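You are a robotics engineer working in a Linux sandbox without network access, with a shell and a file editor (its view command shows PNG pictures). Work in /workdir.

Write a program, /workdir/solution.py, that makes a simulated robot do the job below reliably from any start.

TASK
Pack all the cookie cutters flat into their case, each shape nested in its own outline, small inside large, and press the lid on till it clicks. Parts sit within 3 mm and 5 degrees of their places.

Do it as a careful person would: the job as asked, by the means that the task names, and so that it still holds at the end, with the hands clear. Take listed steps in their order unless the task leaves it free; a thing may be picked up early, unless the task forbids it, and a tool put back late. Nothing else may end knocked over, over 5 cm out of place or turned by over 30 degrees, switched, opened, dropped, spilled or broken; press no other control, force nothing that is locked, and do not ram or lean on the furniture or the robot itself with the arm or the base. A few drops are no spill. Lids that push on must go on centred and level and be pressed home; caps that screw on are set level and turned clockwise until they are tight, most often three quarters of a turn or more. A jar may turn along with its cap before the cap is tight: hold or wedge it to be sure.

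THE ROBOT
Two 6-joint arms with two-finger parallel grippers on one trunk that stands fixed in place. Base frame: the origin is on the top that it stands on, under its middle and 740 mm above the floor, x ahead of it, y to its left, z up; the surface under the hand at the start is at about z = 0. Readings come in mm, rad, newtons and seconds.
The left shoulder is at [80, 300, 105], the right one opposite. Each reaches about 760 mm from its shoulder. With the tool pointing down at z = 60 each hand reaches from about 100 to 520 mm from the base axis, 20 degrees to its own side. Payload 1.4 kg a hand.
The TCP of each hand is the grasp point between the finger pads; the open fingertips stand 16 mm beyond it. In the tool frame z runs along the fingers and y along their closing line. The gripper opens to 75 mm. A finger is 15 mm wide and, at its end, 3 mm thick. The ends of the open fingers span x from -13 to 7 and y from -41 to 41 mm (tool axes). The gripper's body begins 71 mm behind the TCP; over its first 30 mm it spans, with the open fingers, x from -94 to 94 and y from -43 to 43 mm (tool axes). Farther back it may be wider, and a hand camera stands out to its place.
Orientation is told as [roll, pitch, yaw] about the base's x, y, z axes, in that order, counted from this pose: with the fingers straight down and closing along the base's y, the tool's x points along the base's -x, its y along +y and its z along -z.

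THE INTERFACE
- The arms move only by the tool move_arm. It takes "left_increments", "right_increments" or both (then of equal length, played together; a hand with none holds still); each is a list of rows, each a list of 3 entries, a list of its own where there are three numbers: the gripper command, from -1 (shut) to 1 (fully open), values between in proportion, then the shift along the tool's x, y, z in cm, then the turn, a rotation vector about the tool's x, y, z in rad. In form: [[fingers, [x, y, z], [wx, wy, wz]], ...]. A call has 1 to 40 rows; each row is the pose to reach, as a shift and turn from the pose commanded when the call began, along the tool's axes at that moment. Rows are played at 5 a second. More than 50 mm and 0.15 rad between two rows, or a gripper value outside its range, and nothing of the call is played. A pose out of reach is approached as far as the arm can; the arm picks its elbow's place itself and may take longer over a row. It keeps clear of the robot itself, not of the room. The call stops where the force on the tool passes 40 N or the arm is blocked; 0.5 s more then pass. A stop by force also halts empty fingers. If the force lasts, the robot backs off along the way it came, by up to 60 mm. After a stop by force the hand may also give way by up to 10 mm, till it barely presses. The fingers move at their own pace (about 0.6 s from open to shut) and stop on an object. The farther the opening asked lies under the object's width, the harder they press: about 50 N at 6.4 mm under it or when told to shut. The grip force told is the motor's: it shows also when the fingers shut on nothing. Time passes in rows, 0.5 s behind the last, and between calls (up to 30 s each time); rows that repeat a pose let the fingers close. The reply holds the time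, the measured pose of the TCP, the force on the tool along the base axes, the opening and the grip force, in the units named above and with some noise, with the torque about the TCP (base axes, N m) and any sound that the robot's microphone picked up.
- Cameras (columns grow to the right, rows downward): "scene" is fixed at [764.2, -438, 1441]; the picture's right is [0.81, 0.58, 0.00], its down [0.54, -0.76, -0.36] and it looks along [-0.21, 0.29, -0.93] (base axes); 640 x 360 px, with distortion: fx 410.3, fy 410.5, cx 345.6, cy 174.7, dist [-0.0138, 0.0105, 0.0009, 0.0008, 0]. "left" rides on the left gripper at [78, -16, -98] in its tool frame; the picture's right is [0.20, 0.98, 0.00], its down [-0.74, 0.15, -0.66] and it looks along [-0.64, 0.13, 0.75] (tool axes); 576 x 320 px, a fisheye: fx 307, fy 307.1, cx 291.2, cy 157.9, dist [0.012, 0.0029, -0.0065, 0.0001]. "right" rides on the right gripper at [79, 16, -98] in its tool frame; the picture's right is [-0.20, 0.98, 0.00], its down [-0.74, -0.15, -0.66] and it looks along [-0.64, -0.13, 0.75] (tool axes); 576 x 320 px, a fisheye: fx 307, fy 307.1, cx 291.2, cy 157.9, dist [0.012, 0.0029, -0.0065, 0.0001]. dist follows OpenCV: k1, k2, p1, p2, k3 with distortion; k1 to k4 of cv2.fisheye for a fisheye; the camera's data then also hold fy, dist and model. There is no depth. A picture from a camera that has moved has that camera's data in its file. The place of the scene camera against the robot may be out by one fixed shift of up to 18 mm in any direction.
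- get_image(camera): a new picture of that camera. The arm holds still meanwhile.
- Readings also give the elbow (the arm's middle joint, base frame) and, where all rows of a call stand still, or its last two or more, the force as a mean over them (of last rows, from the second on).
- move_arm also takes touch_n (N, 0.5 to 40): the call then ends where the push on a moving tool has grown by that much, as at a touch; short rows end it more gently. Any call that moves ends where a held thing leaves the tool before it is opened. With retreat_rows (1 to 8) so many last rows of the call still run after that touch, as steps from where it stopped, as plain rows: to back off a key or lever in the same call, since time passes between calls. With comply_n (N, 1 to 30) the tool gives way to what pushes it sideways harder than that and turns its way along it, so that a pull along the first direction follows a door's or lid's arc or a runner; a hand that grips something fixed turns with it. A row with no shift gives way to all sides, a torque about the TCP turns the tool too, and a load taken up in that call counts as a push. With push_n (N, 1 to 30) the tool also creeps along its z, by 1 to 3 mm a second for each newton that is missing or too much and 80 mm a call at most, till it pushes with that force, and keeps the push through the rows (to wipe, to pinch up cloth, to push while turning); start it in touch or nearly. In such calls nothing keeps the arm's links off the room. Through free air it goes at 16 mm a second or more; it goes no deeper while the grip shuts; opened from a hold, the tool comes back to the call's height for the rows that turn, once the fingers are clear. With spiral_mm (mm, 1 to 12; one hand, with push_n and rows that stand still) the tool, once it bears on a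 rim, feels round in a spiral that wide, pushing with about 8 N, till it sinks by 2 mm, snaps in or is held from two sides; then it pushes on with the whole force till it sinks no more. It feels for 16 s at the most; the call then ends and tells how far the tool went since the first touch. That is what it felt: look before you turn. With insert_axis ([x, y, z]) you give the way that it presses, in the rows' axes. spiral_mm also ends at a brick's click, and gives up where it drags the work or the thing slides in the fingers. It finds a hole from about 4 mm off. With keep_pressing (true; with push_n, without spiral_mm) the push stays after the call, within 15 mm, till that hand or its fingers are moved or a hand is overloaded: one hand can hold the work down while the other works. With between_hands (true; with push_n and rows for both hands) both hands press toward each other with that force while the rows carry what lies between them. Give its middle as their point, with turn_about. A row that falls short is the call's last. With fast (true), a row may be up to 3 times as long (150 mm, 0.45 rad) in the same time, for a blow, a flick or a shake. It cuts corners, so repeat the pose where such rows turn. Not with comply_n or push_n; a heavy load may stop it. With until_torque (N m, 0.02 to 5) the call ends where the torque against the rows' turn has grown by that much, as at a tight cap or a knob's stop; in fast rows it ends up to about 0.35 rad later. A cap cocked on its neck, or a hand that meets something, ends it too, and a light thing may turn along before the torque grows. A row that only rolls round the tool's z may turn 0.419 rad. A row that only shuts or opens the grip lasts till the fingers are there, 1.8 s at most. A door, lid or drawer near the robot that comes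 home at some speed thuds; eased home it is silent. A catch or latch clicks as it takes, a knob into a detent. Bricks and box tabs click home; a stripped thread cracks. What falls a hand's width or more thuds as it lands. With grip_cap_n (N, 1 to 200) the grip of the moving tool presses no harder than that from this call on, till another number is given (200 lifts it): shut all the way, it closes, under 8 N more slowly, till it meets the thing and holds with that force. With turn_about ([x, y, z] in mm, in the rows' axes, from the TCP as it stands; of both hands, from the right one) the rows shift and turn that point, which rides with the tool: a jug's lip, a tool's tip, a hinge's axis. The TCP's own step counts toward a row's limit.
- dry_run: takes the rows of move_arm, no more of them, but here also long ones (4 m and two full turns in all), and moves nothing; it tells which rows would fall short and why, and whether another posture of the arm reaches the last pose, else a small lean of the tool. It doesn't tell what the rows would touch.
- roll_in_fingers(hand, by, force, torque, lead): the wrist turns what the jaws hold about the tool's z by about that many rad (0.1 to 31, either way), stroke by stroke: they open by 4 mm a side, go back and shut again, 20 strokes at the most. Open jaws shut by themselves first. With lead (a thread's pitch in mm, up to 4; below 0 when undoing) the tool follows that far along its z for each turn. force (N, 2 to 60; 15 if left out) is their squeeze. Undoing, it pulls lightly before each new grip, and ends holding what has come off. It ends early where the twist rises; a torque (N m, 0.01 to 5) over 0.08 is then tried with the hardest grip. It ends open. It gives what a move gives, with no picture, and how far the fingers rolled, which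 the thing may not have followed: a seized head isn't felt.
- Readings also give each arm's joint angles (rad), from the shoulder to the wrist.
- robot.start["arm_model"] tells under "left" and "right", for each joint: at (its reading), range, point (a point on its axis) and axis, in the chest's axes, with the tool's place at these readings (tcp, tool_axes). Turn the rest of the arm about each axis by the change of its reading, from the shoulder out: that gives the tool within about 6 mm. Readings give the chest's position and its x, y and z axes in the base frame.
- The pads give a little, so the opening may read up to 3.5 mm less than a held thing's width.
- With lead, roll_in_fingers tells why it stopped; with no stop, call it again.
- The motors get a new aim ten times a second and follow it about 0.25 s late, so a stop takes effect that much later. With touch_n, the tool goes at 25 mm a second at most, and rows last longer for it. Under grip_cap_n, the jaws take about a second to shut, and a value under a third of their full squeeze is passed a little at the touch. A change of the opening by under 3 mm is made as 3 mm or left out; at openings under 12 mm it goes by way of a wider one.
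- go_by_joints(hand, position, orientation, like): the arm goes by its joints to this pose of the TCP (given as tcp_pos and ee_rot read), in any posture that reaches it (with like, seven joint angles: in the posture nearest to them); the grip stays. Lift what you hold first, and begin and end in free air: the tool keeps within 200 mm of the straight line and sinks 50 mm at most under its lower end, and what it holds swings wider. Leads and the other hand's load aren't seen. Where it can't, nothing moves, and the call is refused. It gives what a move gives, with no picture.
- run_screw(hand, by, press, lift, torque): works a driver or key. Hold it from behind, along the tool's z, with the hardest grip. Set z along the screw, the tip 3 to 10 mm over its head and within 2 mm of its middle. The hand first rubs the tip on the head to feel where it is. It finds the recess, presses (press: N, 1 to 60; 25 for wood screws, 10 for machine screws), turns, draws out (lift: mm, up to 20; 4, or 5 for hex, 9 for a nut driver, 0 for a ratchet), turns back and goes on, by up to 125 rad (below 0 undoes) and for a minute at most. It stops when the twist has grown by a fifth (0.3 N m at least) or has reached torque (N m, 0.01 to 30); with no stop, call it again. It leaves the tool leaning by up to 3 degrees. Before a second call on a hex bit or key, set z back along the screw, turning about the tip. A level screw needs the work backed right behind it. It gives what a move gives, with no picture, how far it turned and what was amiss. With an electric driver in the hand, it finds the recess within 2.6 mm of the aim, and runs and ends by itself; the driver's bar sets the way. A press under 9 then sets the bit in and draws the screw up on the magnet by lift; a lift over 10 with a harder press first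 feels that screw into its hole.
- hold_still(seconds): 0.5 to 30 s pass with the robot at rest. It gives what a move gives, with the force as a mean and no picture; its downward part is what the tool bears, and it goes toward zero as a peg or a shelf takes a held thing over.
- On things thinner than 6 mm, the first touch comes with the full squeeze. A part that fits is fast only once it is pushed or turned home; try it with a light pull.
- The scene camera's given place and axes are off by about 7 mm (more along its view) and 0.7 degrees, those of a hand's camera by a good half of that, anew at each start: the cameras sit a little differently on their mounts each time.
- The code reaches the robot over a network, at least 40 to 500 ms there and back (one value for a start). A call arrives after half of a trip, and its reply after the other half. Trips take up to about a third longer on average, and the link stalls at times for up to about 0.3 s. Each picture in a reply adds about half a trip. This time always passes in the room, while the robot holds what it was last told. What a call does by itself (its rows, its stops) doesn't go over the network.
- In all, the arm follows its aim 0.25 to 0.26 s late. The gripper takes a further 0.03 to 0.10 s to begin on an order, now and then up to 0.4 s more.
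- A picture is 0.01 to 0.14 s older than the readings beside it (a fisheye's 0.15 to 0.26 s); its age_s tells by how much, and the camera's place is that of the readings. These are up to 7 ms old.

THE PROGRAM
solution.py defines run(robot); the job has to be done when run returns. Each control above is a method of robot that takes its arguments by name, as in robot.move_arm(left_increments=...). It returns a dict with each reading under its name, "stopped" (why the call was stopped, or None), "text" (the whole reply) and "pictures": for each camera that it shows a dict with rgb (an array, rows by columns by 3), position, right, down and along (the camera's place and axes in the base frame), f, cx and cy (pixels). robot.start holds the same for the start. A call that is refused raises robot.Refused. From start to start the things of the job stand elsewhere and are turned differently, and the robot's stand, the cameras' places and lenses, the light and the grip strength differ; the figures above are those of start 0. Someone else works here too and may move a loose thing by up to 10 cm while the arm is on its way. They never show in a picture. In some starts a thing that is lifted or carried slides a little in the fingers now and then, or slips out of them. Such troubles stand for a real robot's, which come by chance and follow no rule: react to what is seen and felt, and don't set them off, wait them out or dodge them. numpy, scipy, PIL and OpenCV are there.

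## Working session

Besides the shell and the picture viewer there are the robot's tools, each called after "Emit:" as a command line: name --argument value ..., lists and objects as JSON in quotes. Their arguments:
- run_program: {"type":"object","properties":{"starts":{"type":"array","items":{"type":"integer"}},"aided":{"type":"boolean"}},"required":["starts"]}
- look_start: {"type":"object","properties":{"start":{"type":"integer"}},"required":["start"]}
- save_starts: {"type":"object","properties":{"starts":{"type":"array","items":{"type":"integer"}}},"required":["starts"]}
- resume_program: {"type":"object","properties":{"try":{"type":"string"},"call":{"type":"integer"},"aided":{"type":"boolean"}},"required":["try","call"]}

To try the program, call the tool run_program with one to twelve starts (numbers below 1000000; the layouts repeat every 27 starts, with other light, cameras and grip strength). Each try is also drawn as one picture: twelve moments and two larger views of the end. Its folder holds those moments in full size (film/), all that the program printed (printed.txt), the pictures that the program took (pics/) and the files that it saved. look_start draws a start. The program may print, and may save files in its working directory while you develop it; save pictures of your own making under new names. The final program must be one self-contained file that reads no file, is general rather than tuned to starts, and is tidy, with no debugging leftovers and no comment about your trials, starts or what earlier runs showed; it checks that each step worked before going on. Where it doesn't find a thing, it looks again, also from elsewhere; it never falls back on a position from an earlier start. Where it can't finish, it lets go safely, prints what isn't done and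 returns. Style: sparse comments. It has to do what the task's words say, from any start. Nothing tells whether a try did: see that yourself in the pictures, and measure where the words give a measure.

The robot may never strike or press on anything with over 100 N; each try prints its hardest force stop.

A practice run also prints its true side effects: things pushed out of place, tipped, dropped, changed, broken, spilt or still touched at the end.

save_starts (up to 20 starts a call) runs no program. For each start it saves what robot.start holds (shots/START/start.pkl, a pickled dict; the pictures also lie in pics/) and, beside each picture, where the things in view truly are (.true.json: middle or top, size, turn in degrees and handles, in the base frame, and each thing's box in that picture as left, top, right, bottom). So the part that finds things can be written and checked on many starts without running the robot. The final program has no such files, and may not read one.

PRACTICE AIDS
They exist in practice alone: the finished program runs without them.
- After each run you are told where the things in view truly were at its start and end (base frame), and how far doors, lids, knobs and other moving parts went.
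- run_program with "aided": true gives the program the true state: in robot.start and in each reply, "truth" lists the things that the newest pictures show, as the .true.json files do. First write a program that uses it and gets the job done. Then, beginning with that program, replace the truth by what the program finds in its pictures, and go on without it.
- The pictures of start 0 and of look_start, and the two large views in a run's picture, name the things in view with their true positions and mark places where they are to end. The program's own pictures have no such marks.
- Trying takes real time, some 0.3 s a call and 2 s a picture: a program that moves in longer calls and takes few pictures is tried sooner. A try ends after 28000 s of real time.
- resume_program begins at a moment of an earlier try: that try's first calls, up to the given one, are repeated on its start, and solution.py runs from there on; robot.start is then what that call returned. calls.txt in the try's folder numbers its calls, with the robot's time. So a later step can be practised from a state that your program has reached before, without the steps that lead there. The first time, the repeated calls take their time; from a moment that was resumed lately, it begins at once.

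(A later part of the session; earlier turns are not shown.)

Emit:
run_program --starts '[0,3,357,26,54,30]' --aided true

```text
start 0: the program ran to its end; ended at 615 s after 331 calls; force stops 0; side effects: none; picture: runs/061_start0/film.png
truly, at the start (base frame, mm): large star cutter middle [208.0, 167.0, 11.0], turned 174.0 degrees; medium star cutter middle [325.0, -356.0, 11.0], turned -27.0 degrees; small star cutter middle [585.0, -144.0, 11.0], turned -52.0 degrees; large heart cutter middle [501.0, -429.0, 11.0], turned -73.0 degrees; medium heart cutter middle [331.0, -25.0, 11.0], turned 37.0 degrees; small heart cutter middle [649.0, -197.0, 11.0], turned -175.0 degrees; large round cutter middle [610.0, -498.0, 11.0], turned -43.0 degrees; medium round cutter middle [231.0, -176.0, 11.0], turned -63.0 degrees; small round cutter middle [622.0, -373.0, 11.0], turned -83.0 degrees; tiny round cutter middle [184.0, -65.0, 11.0], turned -57.0 degrees; large square cutter middle [708.0, -286.0, 11.0], turned -104.0 degrees; medium square cutter middle [106.0, -161.0, 11.0], turned -46.0 degrees; small square cutter middle [299.0, -119.0, 11.0], turned 46.0 degrees; cutter case lid middle [805.0, -118.0, 21.0], turned 120.0 degrees; cookie cutter case middle [438.0, -198.0, 18.0], turned -45.0 degrees
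truly, at the end (base frame, mm): large star cutter middle [208.0, 167.0, 11.0], turned 174.0 degrees; medium star cutter middle [325.0, -356.0, 11.0], turned -27.0 degrees; small star cutter middle [585.0, -144.0, 11.0], turned -52.0 degrees; large heart cutter middle [501.0, -429.0, 11.0], turned -73.0 degrees; medium heart cutter middle [331.0, -25.0, 11.0], turned 37.0 degrees; small heart cutter middle [649.0, -197.0, 11.0], turned -175.0 degrees; large round cutter middle [610.0, -498.0, 11.0], turned -43.0 degrees; medium round cutter middle [231.0, -176.0, 11.0], turned -63.0 degrees; small round cutter middle [622.0, -373.0, 11.0], turned -83.0 degrees; tiny round cutter middle [184.0, -65.0, 11.0], turned -57.0 degrees; large square cutter middle [700.0, -244.0, 11.0], turned -101.0 degrees; cutter case lid middle [838.0, -88.0, 21.0], turned 113.0 degrees; cookie cutter case middle [438.0, -198.0, 18.0], turned -45.0 degrees
Trying again: the lid is out of reach.
Trying again: the lid is out of reach.
Trying again: the lid is out of reach.
^^^^^^^^^^^^^^^^^^^^^^^^
  File "solution.py", line 2602, in f
    if len(LOG)>LIMIT: raise RuntimeError('call limit')
                       ^^^^^^^^^^^^^^^^^^^^^^^^^^^^^^^^
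RuntimeError: call limit

calls 331 real 576

start 3: the program ran to its end; ended at 659 s after 331 calls; force stops 0; side effects: none; picture: runs/061_start3/film.png
truly, at the start (base frame, mm): large star cutter middle [362.0, 130.0, 11.0], turned 155.0 degrees; medium star cutter middle [127.0, -39.0, 11.0], turned -95.0 degrees; small star cutter middle [327.0, -364.0, 11.0], turned 94.0 degrees; large heart cutter middle [425.0, -616.0, 11.0], turned -151.0 degrees; medium heart cutter middle [245.0, -151.0, 11.0], turned -132.0 degrees; small heart cutter middle [498.0, -462.0, 11.0], turned -113.0 degrees; large round cutter middle [788.0, -521.0, 11.0], turned 0.0 degrees; medium round cutter middle [206.0, -248.0, 11.0], turned -38.0 degrees; small round cutter middle [753.0, -373.0, 11.0], turned -32.0 degrees; tiny round cutter middle [228.0, -63.0, 11.0], turned -61.0 degrees; large square cutter middle [278.0, -294.0, 11.0], turned 119.0 degrees; medium square cutter middle [425.0, 10.0, 11.0], turned -146.0 degrees; small square cutter middle [485.0, -52.0, 11.0], turned -9.0 degrees; cutter case lid middle [807.0, -121.0, 21.0], turned 89.0 degrees; cookie cutter case middle [438.0, -198.0, 18.0], turned -45.0 degrees
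truly, at the end (base frame, mm): large star cutter middle [362.0, 130.0, 11.0], turned 155.0 degrees; medium star cutter middle [127.0, -39.0, 11.0], turned -95.0 degrees; large heart cutter middle [425.0, -616.0, 11.0], turned -151.0 degrees; medium heart cutter middle [245.0, -151.0, 11.0], turned -132.0 degrees; small heart cutter middle [498.0, -462.0, 11.0], turned -113.0 degrees; large round cutter middle [788.0, -521.0, 11.0], turned 0.0 degrees; medium round cutter middle [206.0, -248.0, 11.0], turned -38.0 degrees; small round cutter middle [753.0, -328.0, 11.0], turned -32.0 degrees; tiny round cutter middle [228.0, -63.0, 11.0], turned -61.0 degrees; large square cutter middle [278.0, -294.0, 11.0], turned 119.0 degrees; medium square cutter middle [425.0, 10.0, 11.0], turned -146.0 degrees; small square cutter middle [485.0, -52.0, 11.0], turned -9.0 degrees; cutter case lid middle [866.0, -149.0, 21.0], turned 102.0 degrees; cookie cutter case middle [438.0, -198.0, 18.0], turned -45.0 degrees
^^^^^^^^^^^^^^^^^^^^^^^^
  File "solution.py", line 2602, in f
    if len(LOG)>LIMIT: raise RuntimeError('call limit')
                       ^^^^^^^^^^^^^^^^^^^^^^^^^^^^^^^^
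RuntimeError: call limit

calls 331 real 594

start 357: the program ran to its end; ended at 512 s after 331 calls; force stops 0; side effects: none; picture: runs/061_start357/film.png
truly, at the start (base frame, mm): large star cutter middle [73.0, -132.0, 11.0], turned 39.0 degrees; medium star cutter middle [333.0, -105.0, 11.0], turned -92.0 degrees; small star cutter middle [485.0, 115.0, 11.0], turned -56.0 degrees; large heart cutter middle [614.0, -233.0, 11.0], turned -57.0 degrees; medium heart cutter middle [257.0, 14.0, 11.0], turned 72.0 degrees; small heart cutter middle [517.0, -244.0, 11.0], turned 140.0 degrees; large round cutter middle [803.0, -160.0, 11.0], turned 114.0 degrees; medium round cutter middle [422.0, -275.0, 11.0], turned 130.0 degrees; small round cutter middle [741.0, -325.0, 11.0], turned 137.0 degrees; tiny round cutter middle [257.0, -59.0, 11.0], turned -163.0 degrees; large square cutter middle [489.0, 215.0, 11.0], turned 108.0 degrees; medium square cutter middle [334.0, -383.0, 11.0], turned -94.0 degrees; small square cutter middle [255.0, 188.0, 11.0], turned 112.0 degrees; cutter case lid middle [793.0, 60.0, 21.0], turned 30.0 degrees; cookie cutter case middle [500.0, -80.0, 18.0], turned 0.0 degrees
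truly, at the end (base frame, mm): large star cutter middle [73.0, -132.0, 11.0], turned 39.0 degrees; medium star cutter middle [333.0, -105.0, 11.0], turned -92.0 degrees; small star cutter middle [485.0, 115.0, 11.0], turned -56.0 degrees; large heart cutter middle [614.0, -233.0, 11.0], turned -57.0 degrees; medium heart cutter middle [257.0, 14.0, 11.0], turned 72.0 degrees; small heart cutter middle [517.0, -244.0, 11.0], turned 140.0 degrees; large round cutter middle [803.0, -160.0, 11.0], turned 114.0 degrees; medium round cutter middle [422.0, -275.0, 11.0], turned 130.0 degrees; small round cutter middle [741.0, -325.0, 11.0], turned 137.0 degrees; tiny round cutter middle [257.0, -59.0, 11.0], turned -163.0 degrees; large square cutter middle [489.0, 215.0, 11.0], turned 108.0 degrees; medium square cutter middle [334.0, -383.0, 11.0], turned -94.0 degrees; small square cutter middle [255.0, 188.0, 11.0], turned 112.0 degrees; cutter case lid middle [736.0, 30.0, 21.0], turned 4.0 degrees; cookie cutter case middle [500.0, -81.0, 18.0], turned 0.0 degrees
^^^^^^^^^^^^^^^^^^^^^^^^
  File "solution.py", line 2602, in f
    if len(LOG)>LIMIT: raise RuntimeError('call limit')
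                       ^^^^^^^^^^^^^^^^^^^^^^^^^^^^^^^^
RuntimeError: call limit

calls 331 real 492

start 26: the program ran to its end; ended at 194 s after 108 calls; force stops 0; side effects: cc lid is still touched; picture: runs/061_start26/film.png
truly, at the start (base frame, mm): large star cutter middle [348.0, 142.0, 11.0], turned 92.0 degrees; medium star cutter middle [158.0, 75.0, 11.0], turned 21.0 degrees; small star cutter middle [270.0, 58.0, 11.0], turned -72.0 degrees; large heart cutter middle [250.0, -274.0, 11.0], turned -102.0 degrees; medium heart cutter middle [426.0, 33.0, 11.0], turned -79.0 degrees; small heart cutter middle [444.0, -326.0, 11.0], turned -53.0 degrees; large round cutter middle [556.0, -519.0, 11.0], turned 99.0 degrees; medium round cutter middle [192.0, -182.0, 11.0], turned 169.0 degrees; small round cutter middle [546.0, -220.0, 11.0], turned -104.0 degrees; tiny round cutter middle [304.0, 250.0, 11.0], turned -39.0 degrees; large square cutter middle [472.0, -454.0, 11.0], turned -85.0 degrees; medium square cutter middle [181.0, -72.0, 11.0], turned -140.0 degrees; small square cutter middle [143.0, 189.0, 11.0], turned 92.0 degrees; cutter case lid middle [809.0, -181.0, 21.0], turned 135.0 degrees; cookie cutter case middle [368.0, -127.0, 18.0], turned -45.0 degrees
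truly, at the end (base frame, mm): large star cutter middle [348.0, 142.0, 11.0], turned 92.0 degrees; medium star cutter middle [158.0, 75.0, 11.0], turned 21.0 degrees; small star cutter middle [270.0, 58.0, 11.0], turned -72.0 degrees; medium heart cutter middle [426.0, 33.0, 11.0], turned -79.0 degrees; small heart cutter middle [444.0, -326.0, 11.0], turned -53.0 degrees; large round cutter middle [547.0, -525.0, 11.0], turned 97.0 degrees; medium round cutter middle [192.0, -182.0, 11.0], turned 169.0 degrees; small round cutter middle [546.0, -220.0, 11.0], turned -104.0 degrees; tiny round cutter middle [304.0, 250.0, 11.0], turned -39.0 degrees; large square cutter middle [472.0, -454.0, 11.0], turned -85.0 degrees; medium square cutter middle [181.0, -72.0, 11.0], turned -140.0 degrees; small square cutter middle [143.0, 189.0, 11.0], turned 92.0 degrees; cutter case lid middle [256.0, -359.0, 105.0], turned 110.0 degrees; cookie cutter case middle [368.0, -127.0, 18.0], turned -45.0 degrees
Looking again: the lid is not where it was.
Trying again: there is no free spot for the lid.
Trying again: there is no free spot for the lid.
Trying again: there is no free spot for the lid.
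Trying again: there is no free spot for the lid.
  P.persist(P.fetch_lid,5); P.let_go_safely()
    ~~~~~~~~~^^^^^^^^^^^^^^^
  File "solution.py", line 2071, in persist
    raise Trouble(trouble)
<run_path>.Trouble: there is no free spot for the lid

calls 108 real 211

start 54: the program ran to its end; ended at 657 s after 310 calls; force stops 0; side effects: none; picture: runs/061_start54/film.png
truly, at the start (base frame, mm): large star cutter middle [208.0, 167.0, 11.0], turned 174.0 degrees; medium star cutter middle [325.0, -356.0, 11.0], turned -27.0 degrees; small star cutter middle [585.0, -144.0, 11.0], turned -52.0 degrees; large heart cutter middle [501.0, -429.0, 11.0], turned -73.0 degrees; medium heart cutter middle [331.0, -25.0, 11.0], turned 37.0 degrees; small heart cutter middle [649.0, -197.0, 11.0], turned -175.0 degrees; large round cutter middle [610.0, -498.0, 11.0], turned -43.0 degrees; medium round cutter middle [231.0, -176.0, 11.0], turned -63.0 degrees; small round cutter middle [622.0, -373.0, 11.0], turned -83.0 degrees; tiny round cutter middle [184.0, -65.0, 11.0], turned -57.0 degrees; large square cutter middle [708.0, -286.0, 11.0], turned -104.0 degrees; medium square cutter middle [106.0, -161.0, 11.0], turned -46.0 degrees; small square cutter middle [299.0, -119.0, 11.0], turned 46.0 degrees; cutter case lid middle [805.0, -118.0, 21.0], turned 120.0 degrees; cookie cutter case middle [438.0, -198.0, 18.0], turned -45.0 degrees
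truly, at the end (base frame, mm): large star cutter middle [208.0, 167.0, 11.0], turned 174.0 degrees; medium star cutter middle [325.0, -356.0, 11.0], turned -27.0 degrees; small star cutter middle [585.0, -144.0, 11.0], turned -52.0 degrees; large heart cutter middle [501.0, -429.0, 11.0], turned -73.0 degrees; medium heart cutter middle [331.0, -25.0, 11.0], turned 37.0 degrees; small heart cutter middle [647.0, -188.0, 11.0], turned -164.0 degrees; large round cutter middle [610.0, -498.0, 11.0], turned -43.0 degrees; medium round cutter middle [231.0, -176.0, 11.0], turned -63.0 degrees; small round cutter middle [622.0, -373.0, 11.0], turned -83.0 degrees; tiny round cutter middle [184.0, -65.0, 11.0], turned -57.0 degrees; large square cutter middle [680.0, -226.0, 11.0], turned -82.0 degrees; medium square cutter middle [106.0, -161.0, 11.0], turned -46.0 degrees; small square cutter middle [299.0, -119.0, 11.0], turned 46.0 degrees; cutter case lid middle [833.0, -73.0, 21.0], turned 113.0 degrees; cookie cutter case middle [438.0, -198.0, 18.0], turned -45.0 degrees
Trying again: the lid is out of reach.
Trying again: the lid is out of reach.
Trying again: the lid is out of reach.
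Trying again: the lid is out of reach.
ev_main
    P.persist(P.fetch_lid,5); P.let_go_safely()
    ~~~~~~~~~^^^^^^^^^^^^^^^
  File "solution.py", line 2071, in persist
    raise Trouble(trouble)
<run_path>.Trouble: the lid is out of reach

calls 310 real 611

start 30: the program ran to its end; ended at 727 s after 331 calls; force stops 0; side effects: none; picture: runs/061_start30/film.png
truly, at the start (base frame, mm): large star cutter middle [362.0, 130.0, 11.0], turned 155.0 degrees; medium star cutter middle [127.0, -39.0, 11.0], turned -95.0 degrees; small star cutter middle [327.0, -364.0, 11.0], turned 94.0 degrees; large heart cutter middle [425.0, -616.0, 11.0], turned -151.0 degrees; medium heart cutter middle [245.0, -151.0, 11.0], turned -132.0 degrees; small heart cutter middle [498.0, -462.0, 11.0], turned -113.0 degrees; large round cutter middle [788.0, -521.0, 11.0], turned 0.0 degrees; medium round cutter middle [206.0, -248.0, 11.0], turned -38.0 degrees; small round cutter middle [753.0, -373.0, 11.0], turned -32.0 degrees; tiny round cutter middle [228.0, -63.0, 11.0], turned -61.0 degrees; large square cutter middle [278.0, -294.0, 11.0], turned 119.0 degrees; medium square cutter middle [425.0, 10.0, 11.0], turned -146.0 degrees; small square cutter middle [485.0, -52.0, 11.0], turned -9.0 degrees; cutter case lid middle [807.0, -121.0, 21.0], turned 89.0 degrees; cookie cutter case middle [438.0, -198.0, 18.0], turned -45.0 degrees
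truly, at the end (base frame, mm): large star cutter middle [362.0, 130.0, 11.0], turned 155.0 degrees; medium star cutter middle [127.0, -39.0, 11.0], turned -95.0 degrees; small star cutter middle [327.0, -364.0, 11.0], turned 94.0 degrees; large heart cutter middle [425.0, -616.0, 11.0], turned -151.0 degrees; medium heart cutter middle [245.0, -151.0, 11.0], turned -132.0 degrees; small heart cutter middle [498.0, -462.0, 11.0], turned -113.0 degrees; large round cutter middle [788.0, -521.0, 11.0], turned 0.0 degrees; medium round cutter middle [206.0, -248.0, 11.0], turned -38.0 degrees; small round cutter middle [759.0, -371.0, 11.0], turned -32.0 degrees; tiny round cutter middle [228.0, -63.0, 11.0], turned -61.0 degrees; medium square cutter middle [425.0, 10.0, 11.0], turned -146.0 degrees; small square cutter middle [485.0, -52.0, 11.0], turned -9.0 degrees; cutter case lid middle [869.0, -155.0, 21.0], turned 105.0 degrees; cookie cutter case middle [438.0, -198.0, 18.0], turned -45.0 degrees
^^^^^^^^^^^^^^^^^^^^^^^^
  File "solution.py", line 2602, in f
    if len(LOG)>LIMIT: raise RuntimeError('call limit')
                       ^^^^^^^^^^^^^^^^^^^^^^^^^^^^^^^^
RuntimeError: call limit

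calls 331 real 647
```

```bash
cd /workdir; for r in 061_start0 061_start3 061_start357; do echo == $r; grep -E "^(LIDAT|push|dragged|take|TROUBLE|STOP)" runs/$r/log.txt | cut -c1-190 | head -32; done
```

```text
== 061_start0
LIDAT right [ 822.2 -106.7] 786.41 16.09 [([805.0, -118.0, 21.0], 120.0)]
push from [ 0.7  8.9 -3.5] [ 802.  -257.5   14.7] lid [ 822.2 -106.7] 0.53 786.41
push to [-0.3  0.9  2.3] [ 716.2 -172.9    3.9] lid [787.4 -58.3] 0.11 766.57
LIDAT right [ 821.1 -107.1] 785.29 15.46 [([804.0, -117.0, 21.0], 119.0)]
push from [ 1.   4.9 -1.9] [ 798.7 -257.4   10.2] lid [ 821.1 -107.1] 0.52 785.29
push to [-7.2  2.1  4.6] [ 718.3 -178.7    2.8] lid [786.9 -58.4] 0.10 766.08
LIDAT right [810.9 -87.5] 780.51 6.30 [([795.0, -96.0, 21.0], 112.0)]
push from [ 0.6  6.5 -1.3] [ 774.8 -233.3   11. ] lid [810.9 -87.5] 0.39 780.51
push to [-7.6  3.5  1. ] [ 721.3 -174.9    6.6] lid [790.1 -53.5] 0.11 770.65
LIDAT right [802.3 -51.8] 782.74 -8.33 [([788.0, -60.0, 21.0], 100.0)]
push from [-2.2 -4.  -1.2] [690.2  53.8   9. ] lid [802.3 -51.8] 0.18 782.74
push to [-11.1  -3.6   2. ] [678.5 -22.2   6. ] lid [802.8 -91.7] 0.46 771.50
LIDAT right [811.9 -72.2] 785.76 2.41 [([798.0, -85.0, 21.0], 109.0)]
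push from [ 1.8  5.  -4. ] [ 767.  -214.9   11.5] lid [811.9 -72.2] 0.34 785.76
push to [-8.4  0.6  1.7] [ 728.6 -170.5    4.2] lid [796.6 -46.4] 0.13 779.13
LIDAT right [807.7 -48.7] 788.90 -8.62 [([794.0, -56.0, 21.0], 100.0)]
push from [-0.5 -2.4 -1.2] [695.8  55.1   7.7] lid [807.7 -48.7] 0.17 788.90
push to [-6.8 -3.7  0.6] [685.  -23.    7.2] lid [808.1 -88.6] 0.45 777.46
LIDAT right [816.4 -66.1] 791.85 0.46 [([803.0, -77.0, 21.0], 107.0)]
push from [ 5.   5.1 -2.7] [ 768.7 -204.    10.7] lid [816.4 -66.1] 0.31 791.85
push to [-6.4  3.3  0.8] [ 731.9 -159.6    6.7] lid [801.8 -39.9] 0.10 786.21
LIDAT right [813.3 -40.4] 796.86 -11.11 [([800.0, -48.0, 21.0], 98.0)]
push from [-0.8 -6.4 -2.4] [704.9  67.6  12. ] lid [813.3 -40.4] 0.14 796.86
push to [-5.2 -3.2  0.9] [689.4 -30.4   6.7] lid [813.7 -90.2] 0.49 782.46
LIDAT right [818.7 -53.8] 797.72 -3.78 [([806.0, -66.0, 21.0], 104.0)]
push from [-0.4 -3.4 -0.7] [702.2  42.7   8.2] lid [818.7 -53.8] 0.25 797.72
push to [-12.7  -3.7   0.9] [694.6 -13.1   7.2] lid [820.1 -83.7] 0.46 790.38
LIDAT right [827.3 -72.2] 800.52 4.63 [([814.0, -84.0, 21.0], 111.0)]
push from [ 4.1  5.  -2.7] [ 786.5 -214.1   10.8] lid [827.3 -72.2] 0.37 800.52
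push to [-8.   4.7 -0.8] [ 736.6 -158.5    9. ] lid [807.  -37.9] 0.09 791.76
LIDAT right [820.6 -38.7] 804.30 -10.67 [([807.0, -46.0, 21.0], 98.0)]
LIDAT right [820.8 -38.6] 804.56 -10.73 [([807.0, -46.0, 21.0], 98.0)]
== 061_start3
LIDAT right [ 809.6 -121.8] 770.47 -15.39 [([807.0, -121.0, 21.0], 89.0)]
push from [-2.2 -5.2 -2.1] [719.1   4.1  10.6] lid [ 809.6 -121.8] -0.03 770.47
push to [-3.5 -1.3  0.5] [ 683.3 -110.8    5.4] lid [ 801.9 -180.8] 0.39 751.37
LIDAT right [ 813.2 -142.5] 769.41 -8.88 [([811.0, -136.0, 21.0], 93.0)]
push from [-0.2 -4.4 -1.9] [715.7 -25.7   9.7] lid [ 813.2 -142.5] 0.05 769.41
push to [-8.  -5.6 -0.5] [ 694.9 -100.5    9. ] lid [ 808.7 -182.2] 0.33 757.82
LIDAT right [ 820.7 -178.1] 770.36 5.74 [([820.0, -172.0, 21.0], 105.0)]
push from [-2.5  1.  -2.2] [ 762.5 -321.4    7.3] lid [ 820.7 -178.1] 0.26 770.36
push to [-8.3  3.3  1.8] [ 721.5 -254.2    5.7] lid [ 804.3 -141.8] -0.02 760.89
LIDAT right [ 820.8 -161.6] 773.23 -1.64 [([819.0, -150.0, 21.0], 99.0)]
push from [ 1.3 -4.  -2.8] [714.9 -55.8   9.9] lid [ 820.8 -161.6] 0.15 773.23
push to [-10.3  -4.8   0.8] [ 703.5 -111.1    7.5] lid [ 819.4 -191.5] 0.36 767.01
LIDAT right [ 829.8 -177.5] 779.42 8.57 [([830.0, -177.0, 21.0], 108.0)]
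push from [ 1.6 12.7 -3.9] [ 783.3 -319.2   17.8] lid [ 829.8 -177.5] 0.31 779.42
push to [-10.2   4.6   1.5] [ 734.5 -260.5    6.9] lid [ 811.7 -142. ] 0.03 768.02
LIDAT right [ 827.4 -149.5] 782.01 -4.18 [([827.0, -145.0, 21.0], 97.0)]
push from [-1.7 -1.1 -1.6] [721.6 -38.4   7. ] lid [ 827.4 -149.5] 0.12 782.01
push to [-9.3 -4.5  0.1] [710.4 -96.7   8. ] lid [ 825.1 -179.3] 0.33 774.48
LIDAT right [ 835.4 -168.8] 786.38 5.41 [([835.0, -167.0, 21.0], 105.0)]
push from [ 2.4  5.4 -4.9] [ 778.3 -307.3   12.4] lid [ 835.4 -168.8] 0.26 786.38
push to [-3.1  3.1  0.2] [ 734.7 -240.     7. ] lid [ 818.9 -132.5] -0.02 777.12
LIDAT right [ 833.1 -138.7] 789.67 -7.33 [([833.0, -134.0, 21.0], 95.0)]
push from [-0.4 -6.6 -3.3] [733.  -24.3  12.4] lid [ 833.1 -138.7] 0.08 789.67
push to [-12.7  -4.9   1. ] [713.2 -95.2   7.7] lid [ 829.6 -178.5] 0.36 779.09
LIDAT right [ 839.8 -153.4] 793.44 0.44 [([840.0, -153.0, 21.0], 101.0)]
push from [ 4.1  2.6 -2.5] [ 775.3 -285.9    8.7] lid [ 839.8 -153.4] 0.19 793.44
push to [-12.    3.6   1.2] [ 746.3 -242.3    6.7] lid [ 828.3 -125.7] -0.02 787.81
LIDAT right [ 841.1 -131.7] 798.97 -9.62 [([841.0, -127.0, 21.0], 93.0)]
push from [-5.4 -8.2 -3.8] [742.1  -9.5  14.2] lid [ 841.1 -131.7] 0.04 798.97
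push to [-7.  -3.3 -0.5] [ 717.8 -108.7    7.7] lid [ 836.9 -181.3] 0.40 785.82
LIDAT right [ 842.5 -145.4] 797.59 -3.13 [([844.0, -140.0, 21.0], 98.0)]
LIDAT right [ 844.7 -146.6] 799.52 -4.13 [([844.0, -140.0, 21.0], 98.0)]
== 061_start357
LIDAT right [795.3  58. ] 817.82 3.60 [([793.0, 60.0, 21.0], 30.0)]
push from [ 2.1 -1.2  0.6] [775.9 -90.3   3.7] lid [795.3  58. ] 0.52 817.82
push to [-6.6  2.9  2.4] [705.9 -25.2   5.7] lid [765.4  97.8] 0.17 809.77
LIDAT right [783.7  91.2] 822.63 -10.06 [([783.0, 96.0, 21.0], 19.0)]
push from [ 3.3  0.3 -0.8] [740.  -48.3   5.8] lid [783.7  91.2] 0.32 822.63
push to [-8.5  3.7  0.4] [703.4  -3.8   7.7] lid [768.8 117.2] 0.11 822.45
LIDAT right [779.8 113.3] 829.97 -20.41 [([776.0, 123.0, 21.0], 10.0)]
push from [ 0.7  0.2 -1.5] [719.3 -19.2   6.1] lid [779.8 113.3] 0.16 829.97
push to [-9.4  1.6  0.5] [707.7   1.2   6. ] lid [775.6 122.4] 0.09 830.89
LIDAT right [779.5 115.2] 830.66 -21.39 [([776.0, 125.0, 21.0], 10.0)]
push from [-0.6 -3.7 -0.7] [716.3 -18.3   2.4] lid [779.5 115.2] 0.15 830.66
push to [-8.3  6.3 -2.2] [706.4   5.8  11.4] lid [775.4 124.3] 0.08 831.75
LIDAT right [779.8 118.9] 832.78 -22.65 [([775.0, 129.0, 21.0], 8.0)]
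push from [-0.5  0.6 -0.6] [717.3 -11.8   5.9] lid [779.8 118.9] 0.13 832.78
push to [-9.   0.8  0.5] [704.    9.8   5.4] lid [775.9 128.1] 0.06 834.09
LIDAT right [779.3 121.6] 833.73 -23.75 [([775.0, 132.0, 21.0], 7.0)]
push from [-1.1  1.  -0.7] [715.6  -8.5   6.2] lid [779.3 121.6] 0.12 833.73
push to [-9.5  0.9  0.9] [702.6  13.7   5.2] lid [775.6 130.8] 0.05 835.23
LIDAT right [779.  124.4] 834.84 -24.71 [([775.0, 134.0, 21.0], 7.0)]
push from [ 0.4 -2.8  0. ] [711.5  -4.1   2.7] lid [779.  124.4] 0.10 834.84
push to [-11.7   0.9   1.6] [702.7  15.9   4.9] lid [775.4 133.7] 0.03 836.50
LIDAT right [778.9 126.3] 835.73 -25.48 [([775.0, 136.0, 21.0], 6.0)]
push from [-0.2 -0.1  0.4] [712.4  -0.9   4.7] lid [778.9 126.3] 0.09 835.73
push to [-13.    1.1   1.8] [702.4  17.8   4.8] lid [775.4 135.6] 0.02 837.53
LIDAT right [779.2 127.1] 836.35 -25.66 [([775.0, 137.0, 21.0], 6.0)]
push from [-1.  -2.   0.5] [711.8  -1.1   3.1] lid [779.2 127.1] 0.09 836.35
push to [-10.6   0.5   1.6] [700.8  20.8   4.5] lid [775.7 136.4] 0.02 838.18
LIDAT right [779.  129.1] 837.25 -26.55 [([775.0, 139.0, 21.0], 5.0)]
push from [-2.6  4.2 -2.1] [712.7   1.4   9.6] lid [779.  129.1] 0.07 837.25
push to [-12.8   0.3   1.7] [700.6  22.1   4.3] lid [775.6 138.5] 0.00 839.23
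LIDAT right [779.3 129.9] 837.96 -26.81 [([775.0, 140.0, 21.0], 5.0)]
LIDAT right [778.6 131.9] 838.36 -26.84 [([775.0, 140.0, 21.0], 5.0)]
```

```bash
cd /workdir; grep -E "^(LIDAT|push from|dragged|take|TROUBLE|STOP|pick)" runs/061_start357/log.txt | cut -c1-190 | tail -n +21; echo; grep -E "^(LIDAT|push from|dragged|take|TROUBLE|STOP|pick)" runs/061_start26/log.txt | cut -c1-190 | head; sed -n '/^push from/,/^LIDAT/p' runs/061_start3/log.txt | head -24 | cut -c1-150
```

```text
LIDAT right [779.3 129.9] 837.96 -26.81 [([775.0, 140.0, 21.0], 5.0)]
LIDAT right [778.6 131.9] 838.36 -26.84 [([775.0, 140.0, 21.0], 5.0)]
push from [-2.6  2.6 -2.5] [711.    3.8   8.7] lid [778.6 131.9] 0.07 838.36
LIDAT right [778.8 132. ] 838.59 -27.27 [([775.0, 142.0, 21.0], 4.0)]
LIDAT right [778.7 133.6] 839.34 -27.26 [([775.0, 142.0, 21.0], 4.0)]
LIDAT left [801.1 145.9] 756.93 16.52 [([775.0, 142.0, 21.0], 4.0)]
pick lid [801.1 145.9  -1.4] cost 14.22 q [-243.6 1062.2 1029.7    8.8   74.9 1617.3] tilt 1.10 26
take lid 15 18.30 [ 6.6 -2.6 -0.8]
STOP : [27.0, -300.0, 363.9] left joints allow a turn about the tool's z of: [0.349, -3.665] chest position: [0.0, 0.1, 105.1] chest axes: [[1.0, 0.0, 0.0], [0.0, 1.0, 0.0], [0.0, 0.0, 1.0]]
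dragged [787.4 141.4] 0.00 -7.69
LIDAT left [794.8 144. ] 751.16 17.56 [([780.0, 139.0, 21.0], 4.0)]
pick lid [794.8 144.   -0. ] cost 13.66 q [ -174.   1043.4  1059.5   -12.4   -63.4 -1586.6] tilt 1.10 26
take lid 15 18.00 [ 7.  -2.5  0.1]
dragged [746.7  69.5] 16.50 -0.95
LIDAT left [749.1  70.5] 726.36 23.72 [([738.0, 67.0, 21.0], 5.0)]
pick lid [749.1  70.5   0.1] cost 12.98 q [ -240.4   967.   1210.5   -86.7    79.6 -1515.8] tilt 1.10 26
take lid 15 17.60 [ 7.  -3.   0.1]
STOP : [27.0, -300.0, 363.9] left joints allow a turn about the tool's z of: [3.491, -0.524] chest position: [0.0, 0.1, 105.1] chest axes: [[1.0, 0.0, 0.0], [0.0, 1.0, 0.0], [0.0, 0.0, 1.0]]
dragged [751.4  67.6] 0.00 -3.87
LIDAT left [745.4  67.7] 723.78 23.68 [([735.0, 66.0, 21.0], 5.0)]
LIDAT right [747.4  58.5] 775.23 -23.53 [([735.0, 66.0, 21.0], 5.0)]
pick lid [747.4  58.5  -1. ] cost 16.51 q [  517.1  1141.4   994.2  -226.8  -103.2 -1567.3] tilt 1.22 26
take lid 15 17.60 [ 6.7  3.3 -0.5]
STOP : [286.0, -182.1, 226.8] right joints allow a turn about the tool's z of: [3.491, -0.349] chest position: [0.0, 0.1, 105.1] chest axes: [[1.0, 0.0, 0.0], [0.0, 1.0, 0.0], [0.0, 0.0, 1.0
dragged [732.1  59.5] 0.00 0.85

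LIDAT right [ 805.7 -184. ] 754.78 36.37 [([809.0, -181.0, 21.0], 135.0)]
pick lid [ 805.7 -184.    -0.3] cost 14.08 q [  192.2  1049.8  1027.4   -62.9   -78.7 -1577.9] tilt 1.10 26
take lid 15 18.50 [ 6.5 -5.1 -1.2]
STOP : [180.1, -318.0, 349.0] right joints allow a turn about the tool's z of: [3.665, -0.349] chest position: [-0.1, 0.0, 104.9] chest axes: [[1.0, 0.0, 0.0], [0.0, 1.0, 0.0], [0.0, 0.0, 1.
dragged [ 803.3 -184. ] 0.00 -3.17
LIDAT right [ 607.8 -379.6] 553.65 40.45 [([611.0, -378.0, 21.0], 122.0)]
LIDAT right [ 604.7 -381.1] 550.82 40.31 [([611.0, -378.0, 21.0], 122.0)]
pick lid [ 604.7 -381.1   -0.1] cost 52.29 q [-145.   838.9 1017.1  740.1    4.2   26.7] tilt 0.52 60
take lid 32.40 31.10 [-0.2  0.1  1.1]
TROUBLE there is no free spot for the lid 
push from [-2.2 -5.2 -2.1] [719.1   4.1  10.6] lid [ 809.6 -121.8] -0.03 770.47
follow [  2.9  -4.4  10.8 -16.   -9.3  -0.2] [-1 -1  1  1 -1  1]
push to [-3.5 -1.3  0.5] [ 683.3 -110.8    5.4] lid [ 801.9 -180.8] 0.39 751.37
follow [-0.3  3.7 -7.7  3.6 -3.1  4.1] [ 1  1 -1  1  1  1]
follow [ 0.  -1.1 -1.2 -1.4 -1.2 -0.8] [ 0 -1  0  1  0  0]
follow [ 2.2  3.2 -1.3  2.8  3.4 -3.2] [-1 -1  1 -1 -1  1]
#47 right
tip 1.09 [ 0.2 -0.2] True [-2.1 -6.3  3.3]
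tip 1.08 [-0.9 -0.2] True [-2.  -6.1  3. ]
lid 0.96 149 [  26.9   31.1   -0.4    2.1   -9.8 -334.8]
#48 scene
LIDAT right [ 813.2 -142.5] 769.41 -8.88 [([811.0, -136.0, 21.0], 93.0)]
push from [-0.2 -4.4 -1.9] [715.7 -25.7   9.7] lid [ 813.2 -142.5] 0.05 769.41
follow [  5.7   0.5  -8.9 -11.1 -23.8   1.8] [-1 -1  1  1 -1  1]
push to [-8.  -5.6 -0.5] [ 694.9 -100.5    9. ] lid [ 808.7 -182.2] 0.33 757.82
follow [-4.1  0.1 -5.7  3.  -0.   0.7] [ 1  1 -1  1  1  1]
follow [  0.  -10.6   7.8 -14.4  -1.6  -0.6] [ 0 -1  0  1  0  0]
follow [-0.4  3.9 -0.2  2.8  3.6 -3.6] [-1 -1  1  1 -1  1]
#61 right
tip 1.09 [0.1 0.2] True [-2.  -6.1  3. ]
tip 1.14 [-0.2 -0.4] True [-2.  -6.1  3. ]
lid 0.94 163 [ 13.7  -0.1   0.4   2.6  -7.  -72.9]
#62 scene
LIDAT right [ 820.7 -178.1] 770.36 5.74 [([820.0, -172.0, 21.0], 105.0)]
```

```bash
cd /workdir; cat dev/pics.py; grep -n -E "^#|^push" runs/061_start357/log.txt | sed -n 1,24p | cut -c1-60; ls runs/061_start357/film
```

```text
"""pics.py RUN out n1 n2 ...: contact sheet of the pictures of those calls, with truth of a name"""
import pickle,sys,cv2,numpy as np
run,out=sys.argv[1:3]; ns=[int(a) for a in sys.argv[3:] if a.isdigit()]; name=[a for a in sys.argv[3:] if not a.isdigit()]
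st,L=pickle.load(open(f'/workdir/runs/{run}/log.pkl','rb')); ims=[]
for n in ns:
    r=L[n-1]['r']
    for c,p in r['pictures'].items():
        im=cv2.imdecode(p['rgb'],1)[...,::-1].copy(); im=cv2.resize(im,(576,320))
        cv2.putText(im,str(n),(5,20),0,.7,(255,255,255),2); ims.append(im)
    for t in r.get('truth',[]):
        if name and name[0] in t['name']: print(n,t['name'],t['centre'],t['yaw'],t['tilt'])
while len(ims)%2: ims.append(ims[0]*0)
cv2.imwrite(out,np.vstack([np.hstack(ims[k:k+2]) for k in range(0,len(ims),2)]))
4:#5 scene
8:#11 right
13:#15 right
18:#20 right
23:#24 scene
26:#25 scene
29:#29 scene
32:#33 right
36:#34 scene
40:push from [ 2.1 -1.2  0.6] [775.9 -90.3   3.7] lid [795.3
42:push to [-6.6  2.9  2.4] [705.9 -25.2   5.7] lid [765.4  
46:#48 right
50:#49 scene
54:push from [ 3.3  0.3 -0.8] [740.  -48.3   5.8] lid [783.7
56:push to [-8.5  3.7  0.4] [703.4  -3.8   7.7] lid [768.8 1
60:#61 right
64:#62 scene
68:push from [ 0.7  0.2 -1.5] [719.3 -19.2   6.1] lid [779.8
70:push to [-9.4  1.6  0.5] [707.7   1.2   6. ] lid [775.6 1
74:#73 right
78:#74 scene
82:push from [-0.6 -3.7 -0.7] [716.3 -18.3   2.4] lid [779.5
84:push to [-8.3  6.3 -2.2] [706.4   5.8  11.4] lid [775.4 1
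88:#85 right
00_0s.png
01_32s.png
02_56s.png
03_101s.png
04_146s.png
05_206s.png
06_258s.png
07_302s.png
08_359s.png
09_429s.png
10_461s.png
11_512s.png
```

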